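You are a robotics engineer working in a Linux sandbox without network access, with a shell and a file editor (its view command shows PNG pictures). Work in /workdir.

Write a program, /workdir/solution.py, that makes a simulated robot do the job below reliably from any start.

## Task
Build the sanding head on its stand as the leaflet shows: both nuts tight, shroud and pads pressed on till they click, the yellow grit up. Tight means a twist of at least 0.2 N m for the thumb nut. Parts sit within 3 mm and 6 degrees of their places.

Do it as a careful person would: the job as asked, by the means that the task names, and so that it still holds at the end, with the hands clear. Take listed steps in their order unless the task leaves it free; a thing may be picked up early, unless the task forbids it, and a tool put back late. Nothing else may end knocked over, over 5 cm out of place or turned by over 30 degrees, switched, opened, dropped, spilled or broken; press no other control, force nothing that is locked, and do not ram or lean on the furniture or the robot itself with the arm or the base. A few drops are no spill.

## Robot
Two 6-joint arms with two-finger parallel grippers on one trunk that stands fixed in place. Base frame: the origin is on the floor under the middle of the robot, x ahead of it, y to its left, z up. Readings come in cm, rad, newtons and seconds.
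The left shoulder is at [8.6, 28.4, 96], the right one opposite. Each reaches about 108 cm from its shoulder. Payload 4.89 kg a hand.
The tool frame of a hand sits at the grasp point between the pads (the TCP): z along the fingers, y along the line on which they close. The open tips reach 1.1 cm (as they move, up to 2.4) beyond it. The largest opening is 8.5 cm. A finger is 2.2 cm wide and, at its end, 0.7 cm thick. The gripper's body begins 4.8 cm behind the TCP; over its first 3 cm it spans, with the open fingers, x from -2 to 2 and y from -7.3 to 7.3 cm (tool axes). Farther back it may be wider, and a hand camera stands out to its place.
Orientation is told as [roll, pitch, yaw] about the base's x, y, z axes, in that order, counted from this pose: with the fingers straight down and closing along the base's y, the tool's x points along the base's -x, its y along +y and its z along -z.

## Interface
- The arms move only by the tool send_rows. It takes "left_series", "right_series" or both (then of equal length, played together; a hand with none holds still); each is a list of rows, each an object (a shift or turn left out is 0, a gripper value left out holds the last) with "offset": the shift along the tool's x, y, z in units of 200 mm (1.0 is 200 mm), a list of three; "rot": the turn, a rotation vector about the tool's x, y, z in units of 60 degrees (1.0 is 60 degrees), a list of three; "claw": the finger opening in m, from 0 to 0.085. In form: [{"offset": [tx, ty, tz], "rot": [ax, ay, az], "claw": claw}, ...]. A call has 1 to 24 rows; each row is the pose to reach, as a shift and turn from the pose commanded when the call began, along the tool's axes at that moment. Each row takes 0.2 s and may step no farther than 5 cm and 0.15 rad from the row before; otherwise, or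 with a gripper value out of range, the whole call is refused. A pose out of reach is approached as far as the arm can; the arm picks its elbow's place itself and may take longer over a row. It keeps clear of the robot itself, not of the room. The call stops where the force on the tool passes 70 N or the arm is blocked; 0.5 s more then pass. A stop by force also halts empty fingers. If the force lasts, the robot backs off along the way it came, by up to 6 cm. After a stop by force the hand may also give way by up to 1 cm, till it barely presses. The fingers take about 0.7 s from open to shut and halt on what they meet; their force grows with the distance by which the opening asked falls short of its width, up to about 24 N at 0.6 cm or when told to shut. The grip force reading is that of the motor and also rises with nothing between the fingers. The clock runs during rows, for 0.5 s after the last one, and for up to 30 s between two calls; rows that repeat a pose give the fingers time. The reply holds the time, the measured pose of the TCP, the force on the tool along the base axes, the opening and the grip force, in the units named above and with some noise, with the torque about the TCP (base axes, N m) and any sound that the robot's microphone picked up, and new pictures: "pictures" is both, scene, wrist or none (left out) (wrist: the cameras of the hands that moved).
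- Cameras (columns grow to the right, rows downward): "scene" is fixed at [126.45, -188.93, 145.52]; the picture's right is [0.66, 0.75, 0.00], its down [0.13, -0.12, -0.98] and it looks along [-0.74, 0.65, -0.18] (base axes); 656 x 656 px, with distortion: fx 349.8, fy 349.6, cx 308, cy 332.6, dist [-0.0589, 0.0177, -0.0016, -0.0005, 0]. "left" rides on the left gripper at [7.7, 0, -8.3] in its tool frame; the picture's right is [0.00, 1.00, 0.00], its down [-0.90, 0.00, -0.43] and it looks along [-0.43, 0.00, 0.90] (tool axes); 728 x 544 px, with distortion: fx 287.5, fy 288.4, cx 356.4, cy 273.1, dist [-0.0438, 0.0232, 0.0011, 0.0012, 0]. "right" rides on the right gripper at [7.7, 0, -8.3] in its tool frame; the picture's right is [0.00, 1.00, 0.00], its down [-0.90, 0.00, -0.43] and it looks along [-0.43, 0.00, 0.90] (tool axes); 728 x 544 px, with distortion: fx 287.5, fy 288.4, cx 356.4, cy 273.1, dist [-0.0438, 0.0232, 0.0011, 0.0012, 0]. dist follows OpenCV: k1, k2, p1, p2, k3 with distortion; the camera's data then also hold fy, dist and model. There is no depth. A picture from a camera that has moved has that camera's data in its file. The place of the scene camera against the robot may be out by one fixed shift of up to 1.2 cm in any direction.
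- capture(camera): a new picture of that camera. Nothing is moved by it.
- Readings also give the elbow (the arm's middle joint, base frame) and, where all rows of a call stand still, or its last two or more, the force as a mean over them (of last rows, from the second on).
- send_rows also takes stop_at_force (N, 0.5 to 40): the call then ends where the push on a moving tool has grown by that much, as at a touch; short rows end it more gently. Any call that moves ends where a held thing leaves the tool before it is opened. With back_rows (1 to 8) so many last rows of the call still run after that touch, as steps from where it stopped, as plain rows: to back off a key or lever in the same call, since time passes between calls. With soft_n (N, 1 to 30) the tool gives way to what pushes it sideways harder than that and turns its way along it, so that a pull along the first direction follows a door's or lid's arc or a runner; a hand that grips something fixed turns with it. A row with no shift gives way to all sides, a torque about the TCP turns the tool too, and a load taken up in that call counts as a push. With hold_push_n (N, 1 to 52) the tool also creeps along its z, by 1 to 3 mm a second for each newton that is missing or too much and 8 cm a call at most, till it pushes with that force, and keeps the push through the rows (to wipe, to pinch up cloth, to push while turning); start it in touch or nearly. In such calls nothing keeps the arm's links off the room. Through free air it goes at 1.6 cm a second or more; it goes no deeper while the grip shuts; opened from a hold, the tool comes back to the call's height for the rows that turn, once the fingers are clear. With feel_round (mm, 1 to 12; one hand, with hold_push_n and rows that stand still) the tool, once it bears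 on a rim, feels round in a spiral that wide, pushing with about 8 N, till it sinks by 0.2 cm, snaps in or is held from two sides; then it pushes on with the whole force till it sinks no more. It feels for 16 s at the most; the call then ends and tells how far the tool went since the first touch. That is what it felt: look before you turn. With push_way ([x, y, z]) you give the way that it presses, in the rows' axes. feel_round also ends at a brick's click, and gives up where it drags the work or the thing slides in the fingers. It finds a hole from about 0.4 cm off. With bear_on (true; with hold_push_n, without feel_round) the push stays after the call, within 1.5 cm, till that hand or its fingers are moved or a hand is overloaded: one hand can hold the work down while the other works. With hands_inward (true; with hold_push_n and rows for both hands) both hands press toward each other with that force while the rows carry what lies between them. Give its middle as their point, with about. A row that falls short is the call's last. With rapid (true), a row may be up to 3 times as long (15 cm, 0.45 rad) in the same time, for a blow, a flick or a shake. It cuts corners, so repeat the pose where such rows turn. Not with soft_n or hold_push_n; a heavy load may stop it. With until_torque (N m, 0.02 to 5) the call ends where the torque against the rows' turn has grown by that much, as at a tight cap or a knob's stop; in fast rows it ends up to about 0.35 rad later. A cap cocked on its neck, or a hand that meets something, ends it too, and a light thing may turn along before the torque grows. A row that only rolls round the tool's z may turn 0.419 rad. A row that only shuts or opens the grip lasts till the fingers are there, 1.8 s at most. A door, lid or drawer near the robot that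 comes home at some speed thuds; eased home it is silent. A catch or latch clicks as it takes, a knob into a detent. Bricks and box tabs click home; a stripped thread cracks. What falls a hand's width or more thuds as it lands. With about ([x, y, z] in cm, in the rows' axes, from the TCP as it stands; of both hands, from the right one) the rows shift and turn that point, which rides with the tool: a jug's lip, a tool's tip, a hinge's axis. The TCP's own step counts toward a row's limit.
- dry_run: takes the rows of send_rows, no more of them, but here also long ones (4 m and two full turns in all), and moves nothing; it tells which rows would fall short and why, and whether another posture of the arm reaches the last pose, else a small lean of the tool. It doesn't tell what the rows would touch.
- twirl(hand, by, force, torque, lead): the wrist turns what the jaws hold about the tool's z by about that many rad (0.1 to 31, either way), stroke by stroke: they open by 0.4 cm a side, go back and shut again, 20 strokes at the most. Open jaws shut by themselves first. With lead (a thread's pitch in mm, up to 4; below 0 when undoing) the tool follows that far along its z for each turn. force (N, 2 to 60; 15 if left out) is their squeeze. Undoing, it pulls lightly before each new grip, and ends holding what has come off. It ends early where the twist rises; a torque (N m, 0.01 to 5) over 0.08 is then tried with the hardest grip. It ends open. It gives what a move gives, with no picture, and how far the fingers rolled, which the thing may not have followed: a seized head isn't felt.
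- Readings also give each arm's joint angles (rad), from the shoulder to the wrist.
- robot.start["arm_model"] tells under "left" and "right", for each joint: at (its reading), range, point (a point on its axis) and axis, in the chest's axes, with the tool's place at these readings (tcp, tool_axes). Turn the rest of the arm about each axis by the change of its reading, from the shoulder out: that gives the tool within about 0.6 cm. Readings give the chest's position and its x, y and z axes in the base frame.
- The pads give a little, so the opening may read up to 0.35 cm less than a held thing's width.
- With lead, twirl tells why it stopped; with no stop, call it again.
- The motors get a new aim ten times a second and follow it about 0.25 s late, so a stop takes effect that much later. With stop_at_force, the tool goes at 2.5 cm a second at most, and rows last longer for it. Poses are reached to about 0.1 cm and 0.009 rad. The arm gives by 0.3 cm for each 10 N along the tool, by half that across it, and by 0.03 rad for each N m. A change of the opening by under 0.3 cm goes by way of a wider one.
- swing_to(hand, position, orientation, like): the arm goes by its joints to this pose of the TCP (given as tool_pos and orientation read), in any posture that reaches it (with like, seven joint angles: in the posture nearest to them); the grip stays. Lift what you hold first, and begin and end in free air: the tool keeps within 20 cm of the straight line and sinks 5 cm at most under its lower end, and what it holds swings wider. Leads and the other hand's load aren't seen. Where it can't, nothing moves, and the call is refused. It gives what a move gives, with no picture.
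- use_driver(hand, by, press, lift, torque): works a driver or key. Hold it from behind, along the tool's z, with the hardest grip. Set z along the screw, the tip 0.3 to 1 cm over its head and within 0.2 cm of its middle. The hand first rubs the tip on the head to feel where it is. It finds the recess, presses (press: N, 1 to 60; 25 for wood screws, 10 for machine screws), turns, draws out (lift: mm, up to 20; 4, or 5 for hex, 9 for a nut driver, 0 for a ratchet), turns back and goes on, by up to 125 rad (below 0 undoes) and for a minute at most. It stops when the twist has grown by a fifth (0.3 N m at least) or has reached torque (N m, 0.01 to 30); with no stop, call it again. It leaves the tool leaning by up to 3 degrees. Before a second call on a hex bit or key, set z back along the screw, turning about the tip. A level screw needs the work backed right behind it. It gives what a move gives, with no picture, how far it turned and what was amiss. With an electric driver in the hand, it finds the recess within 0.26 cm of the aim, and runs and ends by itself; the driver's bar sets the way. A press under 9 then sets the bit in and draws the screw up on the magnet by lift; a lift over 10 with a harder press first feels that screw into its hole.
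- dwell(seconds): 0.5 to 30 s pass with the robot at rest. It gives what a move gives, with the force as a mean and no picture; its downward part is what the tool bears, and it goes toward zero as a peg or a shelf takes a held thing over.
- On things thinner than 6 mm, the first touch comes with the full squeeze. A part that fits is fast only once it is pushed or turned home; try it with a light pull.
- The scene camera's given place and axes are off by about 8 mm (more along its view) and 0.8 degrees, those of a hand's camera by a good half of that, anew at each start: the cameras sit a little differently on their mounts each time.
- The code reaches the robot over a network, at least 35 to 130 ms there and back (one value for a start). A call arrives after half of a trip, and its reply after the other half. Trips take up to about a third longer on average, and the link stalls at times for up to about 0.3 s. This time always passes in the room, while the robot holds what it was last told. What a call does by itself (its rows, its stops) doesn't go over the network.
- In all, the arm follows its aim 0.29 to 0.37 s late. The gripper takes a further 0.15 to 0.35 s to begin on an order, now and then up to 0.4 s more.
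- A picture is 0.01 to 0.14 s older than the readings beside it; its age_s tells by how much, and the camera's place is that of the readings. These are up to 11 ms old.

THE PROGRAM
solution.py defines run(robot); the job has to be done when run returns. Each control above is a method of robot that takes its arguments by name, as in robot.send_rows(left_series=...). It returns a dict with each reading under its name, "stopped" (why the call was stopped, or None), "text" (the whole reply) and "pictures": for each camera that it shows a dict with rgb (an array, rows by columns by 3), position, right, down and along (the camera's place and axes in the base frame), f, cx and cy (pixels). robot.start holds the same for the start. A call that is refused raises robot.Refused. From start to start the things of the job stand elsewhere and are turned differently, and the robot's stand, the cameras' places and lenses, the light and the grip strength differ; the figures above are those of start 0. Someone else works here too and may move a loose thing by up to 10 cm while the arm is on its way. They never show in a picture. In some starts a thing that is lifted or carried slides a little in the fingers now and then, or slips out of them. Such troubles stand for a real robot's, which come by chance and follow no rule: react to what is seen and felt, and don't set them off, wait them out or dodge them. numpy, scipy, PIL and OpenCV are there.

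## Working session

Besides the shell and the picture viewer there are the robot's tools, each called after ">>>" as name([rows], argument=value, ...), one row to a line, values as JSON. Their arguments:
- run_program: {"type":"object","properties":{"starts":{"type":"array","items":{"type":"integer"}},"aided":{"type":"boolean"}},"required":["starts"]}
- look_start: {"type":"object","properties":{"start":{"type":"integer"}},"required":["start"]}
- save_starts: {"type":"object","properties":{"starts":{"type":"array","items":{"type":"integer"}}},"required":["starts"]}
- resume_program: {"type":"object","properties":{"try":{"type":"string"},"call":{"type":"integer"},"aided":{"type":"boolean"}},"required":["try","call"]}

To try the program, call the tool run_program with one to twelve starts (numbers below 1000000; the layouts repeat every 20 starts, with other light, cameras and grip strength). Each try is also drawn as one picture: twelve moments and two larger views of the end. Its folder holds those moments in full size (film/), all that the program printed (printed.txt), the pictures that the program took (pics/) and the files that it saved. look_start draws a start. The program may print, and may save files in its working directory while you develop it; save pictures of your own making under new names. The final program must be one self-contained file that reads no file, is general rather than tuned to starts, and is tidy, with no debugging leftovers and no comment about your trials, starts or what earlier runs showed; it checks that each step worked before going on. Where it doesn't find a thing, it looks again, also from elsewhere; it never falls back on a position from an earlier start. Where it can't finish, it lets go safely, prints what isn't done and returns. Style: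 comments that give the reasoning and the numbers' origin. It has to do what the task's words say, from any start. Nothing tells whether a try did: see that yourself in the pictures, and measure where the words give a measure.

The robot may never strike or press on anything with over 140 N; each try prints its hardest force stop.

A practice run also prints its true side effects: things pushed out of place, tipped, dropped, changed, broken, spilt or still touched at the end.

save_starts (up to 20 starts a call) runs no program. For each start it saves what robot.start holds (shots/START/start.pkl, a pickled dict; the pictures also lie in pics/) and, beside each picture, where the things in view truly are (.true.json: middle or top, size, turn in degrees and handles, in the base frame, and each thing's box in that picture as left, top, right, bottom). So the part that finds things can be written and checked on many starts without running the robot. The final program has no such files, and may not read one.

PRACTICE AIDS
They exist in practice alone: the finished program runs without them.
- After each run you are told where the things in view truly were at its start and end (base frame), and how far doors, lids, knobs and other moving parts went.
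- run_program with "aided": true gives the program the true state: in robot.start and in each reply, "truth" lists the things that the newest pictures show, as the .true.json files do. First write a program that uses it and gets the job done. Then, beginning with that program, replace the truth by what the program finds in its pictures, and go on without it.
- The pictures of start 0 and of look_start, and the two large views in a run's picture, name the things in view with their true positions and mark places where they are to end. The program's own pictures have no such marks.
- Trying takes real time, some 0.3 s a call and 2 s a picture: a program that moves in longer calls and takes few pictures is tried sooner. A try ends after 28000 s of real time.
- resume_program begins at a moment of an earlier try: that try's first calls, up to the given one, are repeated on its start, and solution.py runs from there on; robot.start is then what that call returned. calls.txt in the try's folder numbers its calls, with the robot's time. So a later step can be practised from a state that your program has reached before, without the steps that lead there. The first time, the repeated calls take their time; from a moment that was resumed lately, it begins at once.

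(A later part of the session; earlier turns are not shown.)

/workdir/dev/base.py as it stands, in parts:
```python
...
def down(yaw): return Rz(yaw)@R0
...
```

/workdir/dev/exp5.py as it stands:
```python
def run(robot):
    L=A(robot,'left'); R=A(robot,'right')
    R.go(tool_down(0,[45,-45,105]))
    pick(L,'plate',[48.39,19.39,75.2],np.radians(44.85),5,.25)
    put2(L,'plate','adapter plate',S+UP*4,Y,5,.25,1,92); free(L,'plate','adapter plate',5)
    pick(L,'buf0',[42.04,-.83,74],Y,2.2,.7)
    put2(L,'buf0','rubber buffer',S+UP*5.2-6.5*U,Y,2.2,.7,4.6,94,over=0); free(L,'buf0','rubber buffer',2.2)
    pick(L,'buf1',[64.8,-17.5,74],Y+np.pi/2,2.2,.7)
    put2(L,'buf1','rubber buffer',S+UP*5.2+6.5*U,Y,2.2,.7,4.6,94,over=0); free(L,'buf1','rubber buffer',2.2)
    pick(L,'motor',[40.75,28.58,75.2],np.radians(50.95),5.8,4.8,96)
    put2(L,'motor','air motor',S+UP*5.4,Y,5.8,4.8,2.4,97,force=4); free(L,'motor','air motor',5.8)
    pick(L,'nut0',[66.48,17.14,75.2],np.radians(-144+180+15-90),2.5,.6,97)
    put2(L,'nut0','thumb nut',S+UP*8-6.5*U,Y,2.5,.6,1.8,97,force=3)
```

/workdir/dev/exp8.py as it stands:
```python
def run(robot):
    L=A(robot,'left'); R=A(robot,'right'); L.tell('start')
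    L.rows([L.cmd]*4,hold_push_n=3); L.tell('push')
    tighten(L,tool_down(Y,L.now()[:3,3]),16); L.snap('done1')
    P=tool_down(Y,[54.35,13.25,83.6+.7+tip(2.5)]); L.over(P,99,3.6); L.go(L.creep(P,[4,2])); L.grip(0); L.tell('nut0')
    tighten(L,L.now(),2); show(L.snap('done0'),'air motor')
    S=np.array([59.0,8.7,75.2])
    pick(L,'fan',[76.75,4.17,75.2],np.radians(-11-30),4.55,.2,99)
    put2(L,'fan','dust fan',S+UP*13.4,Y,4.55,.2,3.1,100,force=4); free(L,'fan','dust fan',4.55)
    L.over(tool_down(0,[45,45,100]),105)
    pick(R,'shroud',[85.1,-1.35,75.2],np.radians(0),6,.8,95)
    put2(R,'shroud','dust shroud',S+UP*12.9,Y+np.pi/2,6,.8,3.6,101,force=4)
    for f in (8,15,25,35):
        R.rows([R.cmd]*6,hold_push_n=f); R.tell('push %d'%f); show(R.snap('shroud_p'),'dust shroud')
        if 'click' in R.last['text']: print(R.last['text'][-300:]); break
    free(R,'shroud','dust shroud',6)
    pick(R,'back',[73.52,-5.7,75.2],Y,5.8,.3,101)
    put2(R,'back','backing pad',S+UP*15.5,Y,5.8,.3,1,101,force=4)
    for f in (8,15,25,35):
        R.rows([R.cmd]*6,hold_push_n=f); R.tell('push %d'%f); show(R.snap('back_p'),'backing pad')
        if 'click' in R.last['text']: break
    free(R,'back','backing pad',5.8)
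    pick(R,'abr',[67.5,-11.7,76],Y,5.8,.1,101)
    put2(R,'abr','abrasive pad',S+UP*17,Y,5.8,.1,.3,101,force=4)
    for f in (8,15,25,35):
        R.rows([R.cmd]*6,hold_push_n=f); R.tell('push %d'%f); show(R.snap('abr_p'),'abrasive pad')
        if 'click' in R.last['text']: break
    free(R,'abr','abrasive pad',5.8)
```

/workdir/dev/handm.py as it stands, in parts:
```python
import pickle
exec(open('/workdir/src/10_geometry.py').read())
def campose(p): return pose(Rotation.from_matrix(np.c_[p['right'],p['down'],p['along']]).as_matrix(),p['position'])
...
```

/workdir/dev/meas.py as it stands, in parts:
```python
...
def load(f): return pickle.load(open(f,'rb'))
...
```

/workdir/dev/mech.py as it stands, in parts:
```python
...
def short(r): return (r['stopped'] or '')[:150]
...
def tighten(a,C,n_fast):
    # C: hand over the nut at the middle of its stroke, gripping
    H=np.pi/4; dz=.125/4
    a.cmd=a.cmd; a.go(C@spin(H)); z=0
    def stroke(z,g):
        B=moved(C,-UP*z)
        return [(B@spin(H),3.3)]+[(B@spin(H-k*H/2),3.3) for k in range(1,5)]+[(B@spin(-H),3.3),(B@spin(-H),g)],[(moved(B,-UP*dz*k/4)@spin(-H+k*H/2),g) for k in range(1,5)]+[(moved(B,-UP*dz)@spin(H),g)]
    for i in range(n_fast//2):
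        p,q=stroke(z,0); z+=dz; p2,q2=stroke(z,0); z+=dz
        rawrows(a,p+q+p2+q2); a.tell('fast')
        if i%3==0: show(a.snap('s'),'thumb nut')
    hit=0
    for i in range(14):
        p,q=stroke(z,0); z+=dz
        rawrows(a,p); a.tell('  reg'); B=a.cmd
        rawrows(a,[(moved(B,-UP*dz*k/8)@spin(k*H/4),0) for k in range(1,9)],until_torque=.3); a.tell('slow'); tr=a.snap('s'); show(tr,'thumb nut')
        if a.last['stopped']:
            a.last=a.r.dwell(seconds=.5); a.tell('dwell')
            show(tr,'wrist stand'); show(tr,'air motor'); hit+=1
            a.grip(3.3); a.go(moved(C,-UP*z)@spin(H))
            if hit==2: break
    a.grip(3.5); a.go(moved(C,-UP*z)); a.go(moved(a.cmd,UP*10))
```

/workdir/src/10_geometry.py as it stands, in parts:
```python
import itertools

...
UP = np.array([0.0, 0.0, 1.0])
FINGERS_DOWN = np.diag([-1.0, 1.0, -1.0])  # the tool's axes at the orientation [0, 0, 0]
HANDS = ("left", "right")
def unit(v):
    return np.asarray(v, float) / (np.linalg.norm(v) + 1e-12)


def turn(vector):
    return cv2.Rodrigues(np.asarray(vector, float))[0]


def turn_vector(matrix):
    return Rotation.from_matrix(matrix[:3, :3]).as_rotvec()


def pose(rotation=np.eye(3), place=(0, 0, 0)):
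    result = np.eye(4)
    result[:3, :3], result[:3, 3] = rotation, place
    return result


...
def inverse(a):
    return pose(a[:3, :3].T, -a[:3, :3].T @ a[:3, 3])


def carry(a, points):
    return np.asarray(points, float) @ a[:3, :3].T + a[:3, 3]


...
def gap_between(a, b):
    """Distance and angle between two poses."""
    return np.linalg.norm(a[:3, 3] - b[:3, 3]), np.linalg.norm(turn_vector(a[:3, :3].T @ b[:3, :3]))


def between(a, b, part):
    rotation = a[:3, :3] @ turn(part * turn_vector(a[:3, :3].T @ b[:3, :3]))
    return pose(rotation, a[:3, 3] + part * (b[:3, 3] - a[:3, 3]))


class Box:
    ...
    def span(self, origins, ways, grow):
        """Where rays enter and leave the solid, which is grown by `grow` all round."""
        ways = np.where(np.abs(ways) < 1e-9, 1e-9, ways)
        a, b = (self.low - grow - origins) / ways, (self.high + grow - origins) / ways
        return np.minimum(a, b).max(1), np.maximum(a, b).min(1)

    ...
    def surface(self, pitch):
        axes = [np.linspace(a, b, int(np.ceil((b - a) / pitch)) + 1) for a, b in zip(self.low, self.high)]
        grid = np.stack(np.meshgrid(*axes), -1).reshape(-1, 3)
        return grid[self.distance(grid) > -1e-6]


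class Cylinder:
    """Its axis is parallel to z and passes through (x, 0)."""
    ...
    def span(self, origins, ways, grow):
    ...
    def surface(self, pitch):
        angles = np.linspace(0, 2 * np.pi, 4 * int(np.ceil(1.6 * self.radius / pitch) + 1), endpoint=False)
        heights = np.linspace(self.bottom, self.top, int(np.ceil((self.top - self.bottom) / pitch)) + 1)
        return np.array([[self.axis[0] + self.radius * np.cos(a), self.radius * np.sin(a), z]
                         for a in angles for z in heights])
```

View /workdir/pics/m1.png

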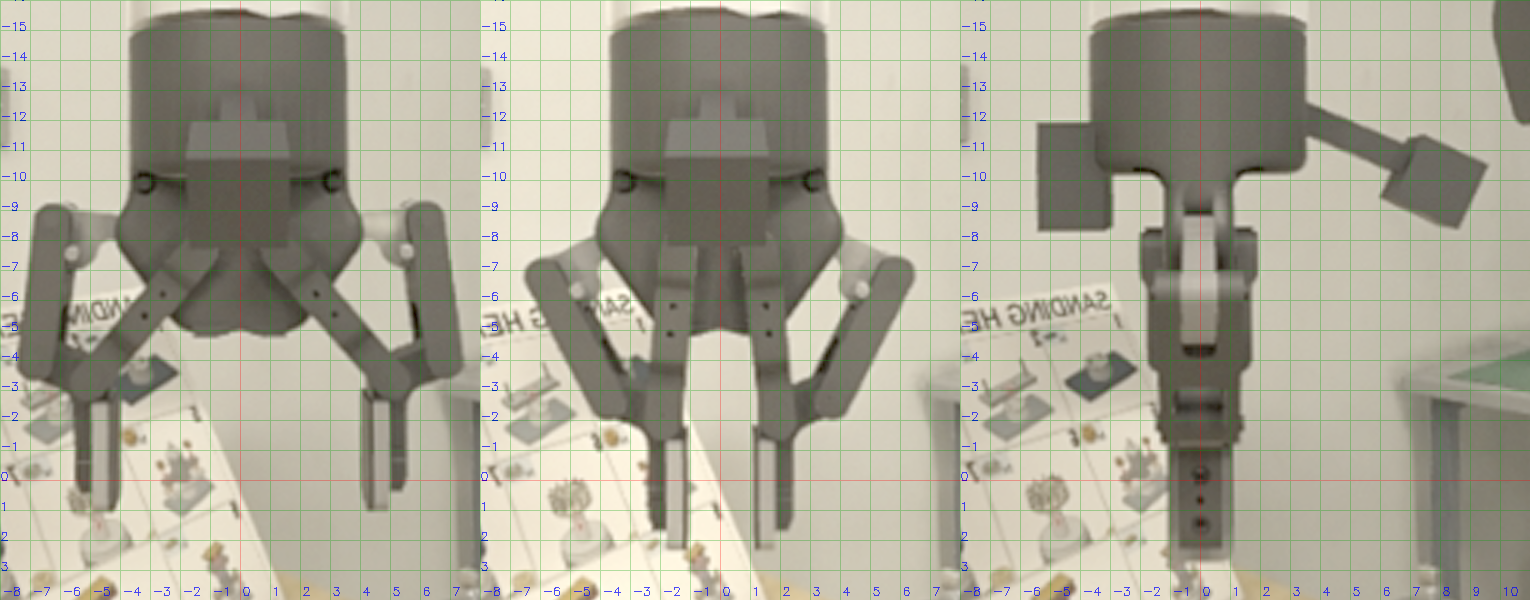

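```bash
cd /workdir; cat > src/20_shapes.py <<'E'


# ----------------------------------------------------------------------------------------------
# The things of the job. Outer sizes are those of the kit; the details were measured in close-up
# pictures. Each shape has its origin under its middle and z up, as it sits in the finished head.
# ----------------------------------------------------------------------------------------------

def slab(length, width, bottom, top):
    return Box((-length / 2, -width / 2, bottom), (length / 2, width / 2, top))


def both(radius, bottom, top, x):
    return [Cylinder(radius, bottom, top, side * x) for side in (1, -1)]


def line_samples(a, b, pitch):
    """Rows of point, direction and the length that each sample stands for."""
    length = np.linalg.norm(b - a)
    count = max(2, int(round(length / pitch)))
    points = a + (np.arange(count)[:, None] + 0.5) / count * (b - a)
    return np.c_[points, np.tile(unit(b - a), (count, 1)), np.full(count, length / count)]


def rim_samples(cylinder, z, pitch):
    length = 2 * np.pi * cylinder.radius
    count = max(12, int(round(length / pitch)))
    a = np.arange(count) * 2 * np.pi / count
    return np.c_[cylinder.axis[0] + cylinder.radius * np.cos(a), cylinder.radius * np.sin(a), np.full(count, z),
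                 -np.sin(a), np.cos(a), np.zeros(count), np.full(count, length / count)]


def edge_samples(solid, pitch):
    if isinstance(solid, Cylinder):
        return [rim_samples(solid, z, pitch) for z in (solid.bottom, solid.top)]
    corners = np.array(list(itertools.product(*zip(solid.low, solid.high))))
    return [line_samples(a, b, pitch) for a, b in itertools.combinations(corners, 2) if (a != b).sum() == 1]


class Shape:
    """Solids with their colours, and the holes through them.

    `round` shapes look alike however they are turned about z, the others after half a turn.
    `either_way` shapes are the same upside down.
    """

    def __init__(self, name, coloured, holes=(), pitch=0.5, round=False, either_way=False, hull=None):
        self.name, self.holes, self.pitch, self.round, self.either_way = name, list(holes), pitch, round, either_way
        self.solids = [solid for _, solids in coloured for solid in solids]
        self.colours = [colour for colour, solids in coloured for _ in solids]
        self.hull = hull or self.solids
        self.skin = np.vstack([solid.surface(2 * pitch) for solid in self.hull])
        self.height = self.skin[:, 2].max()
        self.middle = UP * self.height / 2
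        self.reach = np.linalg.norm(self.skin - self.middle, axis=1).max()
        self.edges = np.vstack([s for solid in self.solids + self.holes for s in edge_samples(solid, pitch)])

    def outline(self, eye):
        """Edge samples as seen from `eye`: the fixed edges and the flanks of the cylinders."""
        samples = [self.edges]
        for solid in self.solids:
            if isinstance(solid, Cylinder) and solid.top - solid.bottom > 0.6:
                way = eye[:2] - solid.axis
                if np.hypot(*way) > 1.5 * solid.radius:
                    half = np.arccos(solid.radius / np.hypot(*way))
                    for a in np.arctan2(way[1], way[0]) + np.array([half, -half]):
                        x, y = solid.axis + solid.radius * np.array([np.cos(a), np.sin(a)])
                        samples.append(line_samples(np.array([x, y, solid.bottom]), np.array([x, y, solid.top]),
                                                    self.pitch))
        return np.vstack(samples)

    def hides(self, points, eye, grow):
        """Which points the shape hides from `eye` (all in its own frame)."""
        ways = eye - points
        hidden = np.zeros(len(points), bool)
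        bores = [hole.span(points, ways, 0.03) for hole in self.holes]
        for solid in self.solids:
            enter, leave = solid.span(points, ways, grow)
            enter, leave = np.maximum(enter, 0), np.minimum(leave, 1)
            blocked = leave > enter
            for bore_enter, bore_leave in bores:
                blocked &= (bore_enter > enter) | (bore_leave < leave)
            hidden |= blocked
        return hidden

    def distance(self, points):
        return np.min([solid.distance(points) for solid in self.hull], axis=0)


STUD = 6.5  # from the head's axis to each stud
STAND = Shape("stand", [("slate", [slab(16.85, 9.87, 0, 1.15)]),
                        ("metal", [Cylinder(3.12, 1.15, 3.96)] + both(0.39, 3.96, 4.85, 1.8))])
PLATE = Shape("adapter plate", [("metal", [slab(16, 5, 0, 1.2)] + both(0.38, 1.2, 5.7, STUD))],
              both(0.45, 0, 1.2, 1.8))
BUFFER = Shape("rubber buffer", [("orange", [Cylinder(1.1, 0, 2.2)])], [Cylinder(0.46, 0, 2.2)],
               pitch=0.2, round=True, either_way=True)
MOTOR = Shape("air motor", [("dark", [slab(16, 3.6, 1.8, 2.6), Cylinder(2.88, 0, 7.25)]),
                            ("metal", [Cylinder(2.66, 7.25, 7.8), Cylinder(0.8, 7.8, 9.85),
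                                       slab(1.25, 0.5, 9.85, 10.8)])], both(0.49, 1.8, 2.6, STUD))
NUT = Shape("thumb nut", [("brass", [Cylinder(1.28, 0.55, 1.6), Cylinder(0.85, 0, 0.55)])], [Cylinder(0.43, 0, 1.6)],
            pitch=0.2, round=True)
FAN = Shape("dust fan", [("metal", [Cylinder(2.27, 0, 0.25), Cylinder(1.18, 0.25, 1.3)])], [Cylinder(0.85, 0, 1.3)],
            pitch=0.25, round=True, hull=[Cylinder(2.28, 0, 1.3)])
SHROUD = Shape("dust shroud", [("navy", [Cylinder(2.98, 0, 2.6)])], [Cylinder(2.74, 0, 2.6)],
               pitch=0.35, round=True, either_way=True)
BACKING = Shape("backing pad", [("red", [slab(10, 5.8, 0, 1.15)]), ("dark", [slab(10, 5.8, 1.15, 1.5)])])
ABRASIVE = Shape("abrasive pad", [("metal", [slab(9.8, 5.6, 0, 0.9)]), ("yellow", [slab(10, 5.8, 0.9, 1.0)])])

BOARD_THICKNESS = 1.2
BOARD = Shape("board", [("wood", [slab(58, 26, -BOARD_THICKNESS, 0)])], pitch=2)  # in the stand's first pose
# The leaflet is an A3 card that leans back on a prop; its origin is the middle of its lower edge.
LEAFLET_LEAN = pose(turn([np.radians(63), 0, 0]))
LEAFLET = Shape("leaflet", [("paper", [Box((-21, 0, -0.1), (21, 29.7, 0))])], pitch=1.5,
                hull=[Box((-21, 0, -8), (21, 29.7, 0))])


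def tip_reach(opening):
    """How far the fingertips reach beyond the TCP: they swing on 5.75 cm links, 1.1 cm when fully open."""
    return np.sqrt(5.75 ** 2 - (opening / 2 - 0.55) ** 2) - 3.3


def hand_shape(opening):
    """The gripper in its tool frame, measured in side views from the other hand's camera."""
    inner, tip = opening / 2, tip_reach(opening)
    solids = [Box((-1.5, -2.4, -6.3), (1.5, 2.4, -4.8)), Box((-2.0, -4.2, -10), (2.0, 4.2, -6.3)),
              Cylinder(3.9, -20, -10), Box((3, -1.5, -12.5), (9.7, 1.5, -8.45)), Box((-5.6, -1.5, -12), (-3, 1.5, -8.2))]
    knuckle = (inner + 2.5, tip - 5.0)
    middle = (0.5 * knuckle[0] + 3.1, tip - 7.2)
    for depth, y0, y1, z0, z1 in ((1.1, inner, inner + 0.7, tip - 3.8, tip),
                                  (0.8, inner + 0.7, inner + 1.35, tip - 3.8, tip - 0.6),
                                  (1.4, inner, inner + 1.6, tip - 5.9, tip - 3.7),
                                  (0.9, inner + 1.6, knuckle[0] + 0.65, tip - 6, tip - 4.35),
                                  (1.95, min(inner, 0.5 * inner + 0.4), inner + 1.2, -7.7, tip - 5.3),
                                  (0.9, inner + 1.2, max(middle[0], knuckle[0]) + 0.8, tip - 7.6, tip - 6),
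                                  (0.9, 2, 7.0, tip - 10.2, tip - 7.6)):
        solids += [Box((-depth, y0, z0), (depth, y1, z1)), Box((-depth, -y1, z0), (depth, -y0, z1))]
    return Shape("hand", [("dark", solids)], pitch=0.9)


class Thing:
    """A shape with its pose in the base frame."""

    def __init__(self, shape, at, quality=1.0):
        self.shape, self.at, self.quality = shape, at, quality

    @property
    def middle(self):
        return carry(self.at, self.shape.middle)

    def distance(self, points):
        return self.shape.distance(carry(inverse(self.at), points))
E
cat > src/40_arm.py <<'E'


# ----------------------------------------------------------------------------------------------
# The arms: kinematics, clearance, paths
# ----------------------------------------------------------------------------------------------

class Trouble(Exception):
    """A move or a step didn't work out; the caller looks again and retries."""


class Kinematics:
    """Closed-form kinematics of one arm in the posture it starts in (elbow up, wrist forward).

    A posture is (swing of the base, reach and height of the wrist, pitch, side lean, roll).
    Straight lines between two postures stay within reach and within the roll joint's range.
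    """

    def __init__(self, model, chest):
        points, axes = np.array(model["point"]), np.array(model["axis"])
        side = axes[1]
        flat = points - np.outer(points @ side, side)
        self.base = chest + points[0]
        self.upper, self.fore = np.linalg.norm(flat[3] - flat[1]), np.linalg.norm(flat[4] - flat[3])
        self.offset = (points[5] - points[0]) @ side
        self.wrist = abs((points[6] - points[5]) @ axes[5])
        self.tool = abs((np.array(model["tcp"]) - points[5]) @ axes[6])
        self.roll_limit = model["range"][6][1] - 0.08
        # The arm's model holds to 0.6 cm, and a straight elbow follows rows badly.
        self.stretch_limit = self.upper + self.fore - 0.7

    def posture(self, tools):
        tools = np.asarray(tools)
        along = tools[..., :3, 2]
        centre = tools[..., :3, 3] - self.tool * along - self.base
        radius = np.maximum(np.hypot(centre[..., 0], centre[..., 1]), abs(self.offset) + 1)
        swing = np.arctan2(centre[..., 1], centre[..., 0]) - np.arcsin(self.offset / radius)
        ahead, side = self._axes(swing)
        pitch = np.arctan2((along * ahead).sum(-1), -along[..., 2])
        link = np.cos(pitch)[..., None] * ahead + np.sin(pitch)[..., None] * UP
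        wrist = centre - self.wrist * link
        x = tools[..., :3, 0]
        roll = np.arctan2((x * np.cross(along, link)).sum(-1), -(x * link).sum(-1))
        return np.stack([swing, (wrist * ahead).sum(-1), wrist[..., 2], pitch,
                         np.arcsin(np.clip((along * side).sum(-1), -1, 1)), roll], -1)

    @staticmethod
    def _axes(swing):
        zero = np.zeros_like(swing)
        return np.stack([np.cos(swing), np.sin(swing), zero], -1), np.stack([-np.sin(swing), np.cos(swing), zero], -1)

    def _chain(self, postures):
        swing, reach, height, pitch, side_lean, roll = (postures[..., i, None] for i in range(6))
        ahead, side = self._axes(swing[..., 0])
        link = np.cos(pitch) * ahead + np.sin(pitch) * UP
        along = np.cos(side_lean) * np.cross(side, link) + np.sin(side_lean) * side
        x = -np.cos(roll) * link + np.sin(roll) * np.cross(along, link)
        return ahead, side, link, along, x, self.base + reach * ahead + height * UP

    def tool_pose(self, postures):
        _, side, link, along, x, wrist = self._chain(postures)
        tools = np.zeros(postures.shape[:-1] + (4, 4))
        tools[..., :3, 0], tools[..., :3, 1], tools[..., :3, 2], tools[..., 3, 3] = x, np.cross(along, x), along, 1
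        tools[..., :3, 3] = wrist + self.offset * side + self.wrist * link + self.tool * along
        return tools

    def links(self, postures):
        """Points along the forearm and the wrist housings, which are 4 cm in radius."""
        ahead, side, link, along, _, wrist = self._chain(postures)
        stretch = self.stretch(postures)[..., None]
        rise = np.arctan2(postures[..., 2:3], postures[..., 1:2]) + np.arccos(np.clip(
            (self.upper ** 2 + stretch ** 2 - self.fore ** 2) / (2 * self.upper * stretch), -1, 1))
        elbow = self.base + self.upper * (np.cos(rise) * ahead + np.sin(rise) * UP)
        inner = wrist + self.offset * side
        centre = inner + self.wrist * link
        stretches = ((elbow, wrist, 10), (wrist - 0.2 * self.offset * side, inner, 5),
                     (inner - 2 * link, centre, 4), (centre - 2 * along, centre + 8 * along, 4))
        return np.stack([a + (b - a) * t for a, b, n in stretches for t in np.linspace(0, 1, n)], -2)

    @staticmethod
    def stretch(postures):
        return np.hypot(postures[..., 1], postures[..., 2])

    def reaches(self, postures):
        """The limits on pitch, lean and reach keep the hand off the forearm and the trunk."""
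        return ((self.stretch(postures) < self.stretch_limit) & (postures[..., 1] > 17)
                & (postures[..., 3] > -0.9) & (postures[..., 3] < 1.3) & (np.abs(postures[..., 4]) < 1.05)
                & (np.abs(postures[..., 5]) < self.roll_limit))


class Room:
    """What a hand has to keep clear of: the bench, the things on it and the other arm."""

    LINK_RADIUS = 4.6

    def __init__(self, bench_height, things, other_arm):
        self.bench_height, self.things, self.other_arm = bench_height, things, other_arm

    def distance(self, points, within=4.0):
        """Distance from each point to the nearest thing, capped at `within`."""
        flat = points.reshape(-1, 3)
        result = np.minimum(flat[:, 2] - self.bench_height, within)
        for thing in self.things:
            offset = flat - thing.middle
            near = np.einsum("ij,ij->i", offset, offset) < (thing.shape.reach + within) ** 2
            if near.any():
                result[near] = np.minimum(result[near], thing.distance(flat[near]))
        return result.reshape(points.shape[:-1])

    def body_clearance(self, tools, body):
        """Least clearance, for each tool pose, of points that ride with the tool."""
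        return self.distance(body @ tools[:, :3, :3].transpose(0, 2, 1) + tools[:, None, :3, 3]).min(1)

    def link_clearance(self, kinematics, postures):
        links = kinematics.links(postures)
        room = self.distance(links, 4 + self.LINK_RADIUS).min(1) - self.LINK_RADIUS
        hand = np.concatenate([links, kinematics.tool_pose(postures)[:, None, :3, 3]], 1)
        # Hands with their cameras are up to 10 cm in radius; 19 cm between the arms' lines leaves room.
        arms = np.linalg.norm(hand[:, :, None] - self.other_arm, axis=-1).min((1, 2)) - 19
        return np.minimum(room, arms)


class Arm:
    """One arm. It keeps the commanded pose, from which rows count, beside the measured one."""

    def __init__(self, robot, hand):
        self.robot, self.hand, self.reading = robot, hand, robot.start
        self.kinematics = Kinematics(robot.start["arm_model"][hand], np.array(robot.start["chest position"]))
        self.commanded = self.measured
        self.sounds = []
        self.held = None  # a Thing whose pose is in the tool frame

    def read(self, name):
        return np.array(self.reading[f"{self.hand}_{name}"], float)

    @property
    def measured(self):
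        return pose(Rotation.from_euler("xyz", self.read("orientation")).as_matrix() @ FINGERS_DOWN,
                    self.read("tool_pos"))

    @property
    def opening(self):
        return float(self.read("finger_gap"))

    @property
    def posture(self):
        return self.kinematics.posture(self.commanded)

    def spine(self):
        return np.vstack([self.kinematics.links(self.posture), self.commanded[:3, 3]])

    def body(self, opening=None):
        """Surface points of the hand and of what it holds, in the tool frame."""
        points = hand_at(self.opening if opening is None else opening).skin
        return np.vstack([points, carry(self.held.at, self.held.shape.skin)]) if self.held else points

    def send(self, tools, openings=None, **options):
        """One call of send_rows through these tool poses. Returns why it stopped, or None."""
        rows = []
        for i, tool in enumerate(tools):
            step = inverse(self.commanded) @ tool
            rows.append({"offset": (step[:3, 3] / 20).tolist(), "rot": (turn_vector(step) / (np.pi / 3)).tolist()})
            if openings is not None:
                rows[-1]["claw"] = float(np.clip(np.broadcast_to(openings, len(tools))[i], 0, 8.5)) / 100
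        self.reading = self.robot.send_rows(**{f"{self.hand}_series": rows}, **options)
        if self.reading.get("heard"):
            self.sounds.append(str(self.reading["heard"]))
        # The joints stick within about 0.1 cm of their aim, so the measured pose is a worse guess of
        # the commanded one than the last row, unless the call went otherwise than its rows.
        distance, angle = gap_between(tools[-1], self.measured)
        strayed = self.reading["stopped"] or "hold_push_n" in options or distance > 0.3 or angle > 0.02
        self.commanded = self.measured if strayed else tools[-1]
        return self.reading["stopped"]

    def follow(self, tools, opening=None, **options):
        for first in range(0, len(tools), 24):
            stopped = self.send(tools[first:first + 24], opening, **options)
            if stopped:
                return stopped
        return None

    def line(self, goal, step=4.0, opening=None, **options):
        """A straight move at `step` cm a row."""
        start = self.commanded
        distance, angle = gap_between(start, goal)
        count = max(1, int(np.ceil(max(distance / step, angle / 0.13))))
        return self.follow([between(start, goal, (i + 1) / count) for i in range(count)], opening, **options)

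    def set_opening(self, opening):
        self.send([self.commanded], opening)

    def rows_between(self, a, b):
        """Postures from a to b in steps that keep within a row's limits of 5 cm and 0.15 rad."""
        parts = np.linspace(0, 1, 9)[:, None]
        tools = self.kinematics.tool_pose(a + parts * (b - a))
        distance = np.linalg.norm(np.diff(tools[:, :3, 3], axis=0), axis=1).max()
        cosine = (np.einsum("nij,nij->n", tools[1:, :3, :3], tools[:-1, :3, :3]).min() - 1) / 2
        count = max(1, int(np.ceil(8 * max(distance / 4.6, np.arccos(min(cosine, 1)) / 0.135))))
        return a + np.linspace(0, 1, count + 1)[1:, None] * (b - a)

    def clearance(self, room, postures, body):
        tools = self.kinematics.tool_pose(postures)
        return np.minimum(room.body_clearance(tools, body), room.link_clearance(self.kinematics, postures))

    def raised(self, posture, rise):
        """The posture `rise` higher, drawn in where the arm would otherwise be too short."""
        result = posture + [0, 0, rise, 0, 0, 0]
        limit = self.kinematics.stretch_limit - 0.3
        result[1] = min(result[1], np.sqrt(max(limit ** 2 - result[2] ** 2, 400)))
        return result

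    def plan(self, goal, room, body, margin=1.8):
        """Corners of the shortest clear path among a family of lifts and detours, or None.

        The margin covers the corners that the lagging arm cuts. A path may be as near to
        things as its own ends are.
        """
        start, end = self.posture, self.kinematics.posture(goal)
        ends = self.clearance(room, np.array([start, end]), body)
        paths = [[start, end]]
        for rise in (3, 6, 10, 15, 21):
            up, over = self.raised(start, rise), self.raised(end, rise)
            top = max(start[2], end[2]) + rise - 3
            level = [self.raised(p, top - p[2]) for p in (start, end)]
            paths += [[start, up, end], [start, over, end], [start, up, over, end], [start, *level, end]]
            near = (level[0] + level[1]) / 2
            near[1] = min(start[1], end[1], 60) - 15
            turned = [np.r_[level[i][:3], level[1 - i][3:]] for i in (0, 1)]
            paths += [[start, level[0], near, level[1], end], [start, level[0], turned[0], level[1], end],
                      [start, level[0], turned[1], level[1], end]]
        paths = [[b for a, b in zip([None] + path, path) if a is None or np.abs(a - b).max() > 1e-6] for path in paths]
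        legs = [[self.rows_between(a, b) for a, b in zip(path, path[1:])] or [end[None]] for path in paths]
        for index in np.argsort([sum(len(leg) + 1 for leg in path) for path in legs], kind="stable"):
            rows = np.vstack([start] + legs[index])
            probes = np.vstack([rows[1:], (rows[1:] + rows[:-1]) / 2])
            needed = np.full(len(probes), margin)
            for posture, room_there in zip((start, end), ends):
                away = np.linalg.norm(self.kinematics.tool_pose(probes)[:, :3, 3]
                                      - self.kinematics.tool_pose(posture)[:3, 3], axis=1)
                needed = np.minimum(needed, room_there - 0.1 + 0.25 * away)
            if (self.clearance(room, probes, body) >= needed).all():
                return legs[index]
        return None

    def travel(self, goal, room, opening=None):
        """Go to the goal by a clear path and come to rest there."""
        body = self.body() if opening is None else np.vstack([self.body(), self.body(opening)])
        legs = self.plan(goal, room, body)
        if legs is None:
            raise Trouble(f"no clear path for the {self.hand} hand")
        # Each leg's last row is repeated, so that the arm catches up before it turns off or takes a picture.
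        rows = np.vstack([np.vstack([leg, leg[-1]]) for leg in legs])
        stopped = self.follow(list(self.kinematics.tool_pose(rows)), opening)
        distance, angle = gap_between(self.measured, goal)
        if stopped or distance > 1 or angle > 0.06:
            raise Trouble(f"the {self.hand} hand didn't arrive: {stopped or 'it fell short'}")
E
cat >> src/20_shapes.py <<'E'
E
python3 - <<'E'
import re
s=open('/workdir/src/20_shapes.py').read()
s=s.replace('''def hand_shape(opening):
    """The gripper in its tool frame, measured in side views from the other hand's camera."""
''','''def hand_at(opening):
    return hand_shape(round(float(opening), 1))


@functools.lru_cache(maxsize=None)
def hand_shape(opening):
    """The gripper in its tool frame, measured in side views from the other hand's camera."""
''')
s=s.replace('''        self.middle = UP * self.height / 2
''','''        self.middle = (self.skin.min(0) + self.skin.max(0)) / 2
''')
open('/workdir/src/20_shapes.py','w').write(s)
s=open('/workdir/src/10_geometry.py').read()
s=s.replace('import itertools','import functools\nimport itertools')
open('/workdir/src/10_geometry.py','w').write(s)
E
cat > dev/t1.py <<'E'
import pickle,time
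for f in ('10_geometry','20_shapes','40_arm'): exec(open(f'/workdir/src/{f}.py').read())
np.set_printoptions(precision=3,suppress=True,linewidth=160)
class R: start=pickle.load(open('shots/0/start.pkl','rb'))
for h in HANDS:
    a=Arm(R,h); k=a.kinematics; print(vars(k)); print(a.posture); print(k.tool_pose(a.posture)-a.commanded); print(k.links(a.posture)[[0,9]], R.start[h+'_elbow'])
k=Arm(R,'left').kinematics
T=pose(Rotation.from_euler('xyz',[0.003, -0.463, 0.644]).as_matrix()@FINGERS_DOWN,[59.49, 44.18, 92.2]); p=k.posture(T); print(p,np.abs(k.tool_pose(p)-T).max(),'[-0.204, 0.159, 0.0, 2.215, 2.798, 1.765, 0.398]',k.links(p)[0])
print(len(hand_at(3).skin),[(s.name,len(s.skin),len(s.edges)) for s in (STAND,PLATE,MOTOR,NUT,BUFFER,FAN,SHROUD,BACKING)])
E
python3 dev/t1.py
```

```text
{'base': array([ 6.  , 41.99, 96.  ]), 'upper': np.float64(42.4985121349409), 'fore': np.float64(39.198704017880985), 'offset': np.float64(-13.393846000000002), 'wrist': np.float64(10.001139999999998), 'tool': np.float64(24.200000000000003), 'roll_limit': 2.97433, 'stretch_limit': np.float64(80.99721615282188)}
[ 0.186 40.686 34.84   0.     0.    -0.186]
[[ 0.  0.  0.  0.]
 [ 0.  0.  0.  0.]
 [-0.  0.  0.  0.]
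 [ 0.  0.  0.  0.]]
[[  8.193  42.403 138.44 ]
 [ 45.985  49.514 130.84 ]] [8.36, 41.77, 138.56]
{'base': array([  6.  , -42.01,  96.  ]), 'upper': np.float64(42.49812901666817), 'fore': np.float64(39.199503796498185), 'offset': np.float64(13.404765999999999), 'wrist': np.float64(9.999450000000005), 'tool': np.float64(24.210065), 'roll_limit': 2.97433, 'stretch_limit': np.float64(80.99763281316636)}
[ 0.065 48.133 31.19   0.     0.    -0.065]
[[ 0. -0.  0.  0.]
 [-0. -0.  0. -0.]
 [-0.  0.  0.  0.]
 [ 0.  0.  0.  0.]]
[[ 16.224 -41.345 137.245]
 [ 54.032 -38.886 127.19 ]] [16.43, -40.56, 137.42]
[ 0.205 33.947 13.745  0.423  0.194  0.398] 7.105427357601002e-15 [-0.204, 0.159, 0.0, 2.215, 2.798, 1.765, 0.398] [ 12.596  43.36  137.961]
592 [('stand', 578, 350), ('adapter plate', 342, 272), ('air motor', 494, 398), ('thumb nut', 172, 162), ('rubber buffer', 168, 98), ('dust fan', 144, 216), ('dust shroud', 160, 204), ('backing pad', 340, 272)]
```

```bash
cd /workdir; ls -la . src dev runs; cat src/10_geometry.py
```

```text
.:
total 48
drwxr-xr-x  8 agent agent  4096 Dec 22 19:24 .
drwxr-xr-x 22 root  root   4096 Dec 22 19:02 ..
drwxr-xr-x  2 agent agent  4096 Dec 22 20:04 dev
drwxr-xr-x  2 agent agent  4096 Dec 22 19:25 pics
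drwxr-xr-x 10 agent agent  4096 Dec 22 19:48 runs
drwxr-xr-x 22 agent agent  4096 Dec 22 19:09 shots
-rw-r--r--  1 agent agent 11949 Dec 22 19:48 solution.py
drwxr-xr-x  2 agent agent  4096 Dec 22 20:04 src
drwxr-xr-x  3 agent agent  4096 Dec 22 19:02 start0
-rw-r--r--  1 agent agent  1021 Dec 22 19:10 truth_tab.py

dev:
total 72
drwxr-xr-x 2 agent agent 4096 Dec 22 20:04 .
drwxr-xr-x 8 agent agent 4096 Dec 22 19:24 ..
-rw-r--r-- 1 agent agent 2210 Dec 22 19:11 base.py
-rw-r--r-- 1 agent agent  825 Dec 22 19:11 exp1.py
-rw-r--r-- 1 agent agent 1513 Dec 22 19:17 exp2.py
-rw-r--r-- 1 agent agent 2088 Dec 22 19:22 exp3.py
-rw-r--r-- 1 agent agent 1034 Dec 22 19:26 exp4.py
-rw-r--r-- 1 agent agent  872 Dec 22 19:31 exp5.py
-rw-r--r-- 1 agent agent  719 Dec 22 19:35 exp6.py
-rw-r--r-- 1 agent agent 1020 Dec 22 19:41 exp7.py
-rw-r--r-- 1 agent agent 1621 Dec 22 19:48 exp8.py
-rw-r--r-- 1 agent agent 1438 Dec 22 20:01 handm.py
-rw-r--r-- 1 agent agent 7109 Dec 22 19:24 meas.py
-rw-r--r-- 1 agent agent 5712 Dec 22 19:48 mech.py
-rw-r--r-- 1 agent agent  380 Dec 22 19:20 mont.py
-rw-r--r-- 1 agent agent  783 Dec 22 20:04 t1.py

runs:
total 40
drwxr-xr-x 10 agent agent 4096 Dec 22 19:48 .
drwxr-xr-x  8 agent agent 4096 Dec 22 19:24 ..
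drwxr-xr-x  4 agent agent 4096 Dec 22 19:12 002_start6
drwxr-xr-x  4 agent agent 4096 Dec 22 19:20 003_start6
drwxr-xr-x  4 agent agent 4096 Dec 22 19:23 004_start6
drwxr-xr-x  4 agent agent 4096 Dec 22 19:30 005_start6
drwxr-xr-x  4 agent agent 4096 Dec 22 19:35 006_start6
drwxr-xr-x  4 agent agent 4096 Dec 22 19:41 007_start6
drwxr-xr-x  4 agent agent 4096 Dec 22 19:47 008_start6
drwxr-xr-x  4 agent agent 4096 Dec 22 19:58 009_start6

src:
total 40
drwxr-xr-x 2 agent agent  4096 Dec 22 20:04 .
drwxr-xr-x 8 agent agent  4096 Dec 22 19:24 ..
-rw-r--r-- 1 agent agent  4633 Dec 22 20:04 10_geometry.py
-rw-r--r-- 1 agent agent  8117 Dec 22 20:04 20_shapes.py
-rw-r--r-- 1 agent agent 13455 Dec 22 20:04 40_arm.py
import functools
import itertools

import cv2
import numpy as np
from scipy import ndimage
from scipy.spatial.transform import Rotation

# ----------------------------------------------------------------------------------------------
# Geometry. Lengths are cm and angles rad; a pose is a 4 x 4 matrix.
# ----------------------------------------------------------------------------------------------

UP = np.array([0.0, 0.0, 1.0])
FINGERS_DOWN = np.diag([-1.0, 1.0, -1.0])  # the tool's axes at the orientation [0, 0, 0]
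HANDS = ("left", "right")


def unit(v):
    return np.asarray(v, float) / (np.linalg.norm(v) + 1e-12)


def turn(vector):
    return cv2.Rodrigues(np.asarray(vector, float))[0]


def turn_vector(matrix):
    return Rotation.from_matrix(matrix[:3, :3]).as_rotvec()


def pose(rotation=np.eye(3), place=(0, 0, 0)):
    result = np.eye(4)
    result[:3, :3], result[:3, 3] = rotation, place
    return result


def shift(x, y, z):
    return pose(place=(x, y, z))


def spin(angle):
    return pose(turn(UP * angle))


def inverse(a):
    return pose(a[:3, :3].T, -a[:3, :3].T @ a[:3, 3])


def carry(a, points):
    return np.asarray(points, float) @ a[:3, :3].T + a[:3, 3]


def moved(a, by):
    return pose(a[:3, :3], a[:3, 3] + by)


def nudged(a, step):
    """The pose after a shift step[:3] and a turn step[3:], both in its own axes."""
    return a @ pose(turn(step[3:]), step[:3])


def angle_between(a, b):
    return float(np.arccos(np.clip(unit(a) @ unit(b), -1, 1)))


def turn_onto(a, b):
    """The shortest turn that takes the direction a to b."""
    axis = np.cross(a, b)
    if np.linalg.norm(axis) < 1e-9:
        axis = np.cross(a, [0.6, 0.8, 0.01])
    return turn(unit(axis) * angle_between(a, b))


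def heading(a):
    return float(np.arctan2(a[1, 0], a[0, 0]))


def lean(a):
    return angle_between(a[:3, 2], UP)


def gap_between(a, b):
    """Distance and angle between two poses."""
    return np.linalg.norm(a[:3, 3] - b[:3, 3]), np.linalg.norm(turn_vector(a[:3, :3].T @ b[:3, :3]))


def between(a, b, part):
    rotation = a[:3, :3] @ turn(part * turn_vector(a[:3, :3].T @ b[:3, :3]))
    return pose(rotation, a[:3, 3] + part * (b[:3, 3] - a[:3, 3]))


class Box:
    def __init__(self, low, high):
        self.low, self.high = np.array(low, float), np.array(high, float)

    def span(self, origins, ways, grow):
        """Where rays enter and leave the solid, which is grown by `grow` all round."""
        ways = np.where(np.abs(ways) < 1e-9, 1e-9, ways)
        a, b = (self.low - grow - origins) / ways, (self.high + grow - origins) / ways
        return np.minimum(a, b).max(1), np.maximum(a, b).min(1)

    def distance(self, points):
        out = np.maximum(self.low - points, points - self.high)
        return np.linalg.norm(np.maximum(out, 0), axis=-1) + np.minimum(out.max(-1), 0)

    def surface(self, pitch):
        axes = [np.linspace(a, b, int(np.ceil((b - a) / pitch)) + 1) for a, b in zip(self.low, self.high)]
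        grid = np.stack(np.meshgrid(*axes), -1).reshape(-1, 3)
        return grid[self.distance(grid) > -1e-6]


class Cylinder:
    """Its axis is parallel to z and passes through (x, 0)."""

    def __init__(self, radius, bottom, top, x=0.0):
        self.radius, self.bottom, self.top, self.axis = radius, bottom, top, np.array([x, 0.0])

    def span(self, origins, ways, grow):
        o, w = origins[:, :2] - self.axis, ways[:, :2]
        a, b = (w * w).sum(1) + 1e-12, (o * w).sum(1)
        square = b * b - a * ((o * o).sum(1) - (self.radius + grow) ** 2)
        root = np.where(square > 0, np.sqrt(np.abs(square)), -1e3)
        rise = np.where(np.abs(ways[:, 2]) < 1e-9, 1e-9, ways[:, 2])
        low, high = (self.bottom - grow - origins[:, 2]) / rise, (self.top + grow - origins[:, 2]) / rise
        return (np.maximum((-b - root) / a, np.minimum(low, high)),
                np.minimum((-b + root) / a, np.maximum(low, high)))

    def distance(self, points):
        side = np.linalg.norm(points[..., :2] - self.axis, axis=-1) - self.radius
        end = np.maximum(self.bottom - points[..., 2], points[..., 2] - self.top)
        return np.hypot(np.maximum(side, 0), np.maximum(end, 0)) + np.minimum(np.maximum(side, end), 0)

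    def surface(self, pitch):
        angles = np.linspace(0, 2 * np.pi, 4 * int(np.ceil(1.6 * self.radius / pitch) + 1), endpoint=False)
        heights = np.linspace(self.bottom, self.top, int(np.ceil((self.top - self.bottom) / pitch)) + 1)
        return np.array([[self.axis[0] + self.radius * np.cos(a), self.radius * np.sin(a), z]
                         for a in angles for z in heights])
```

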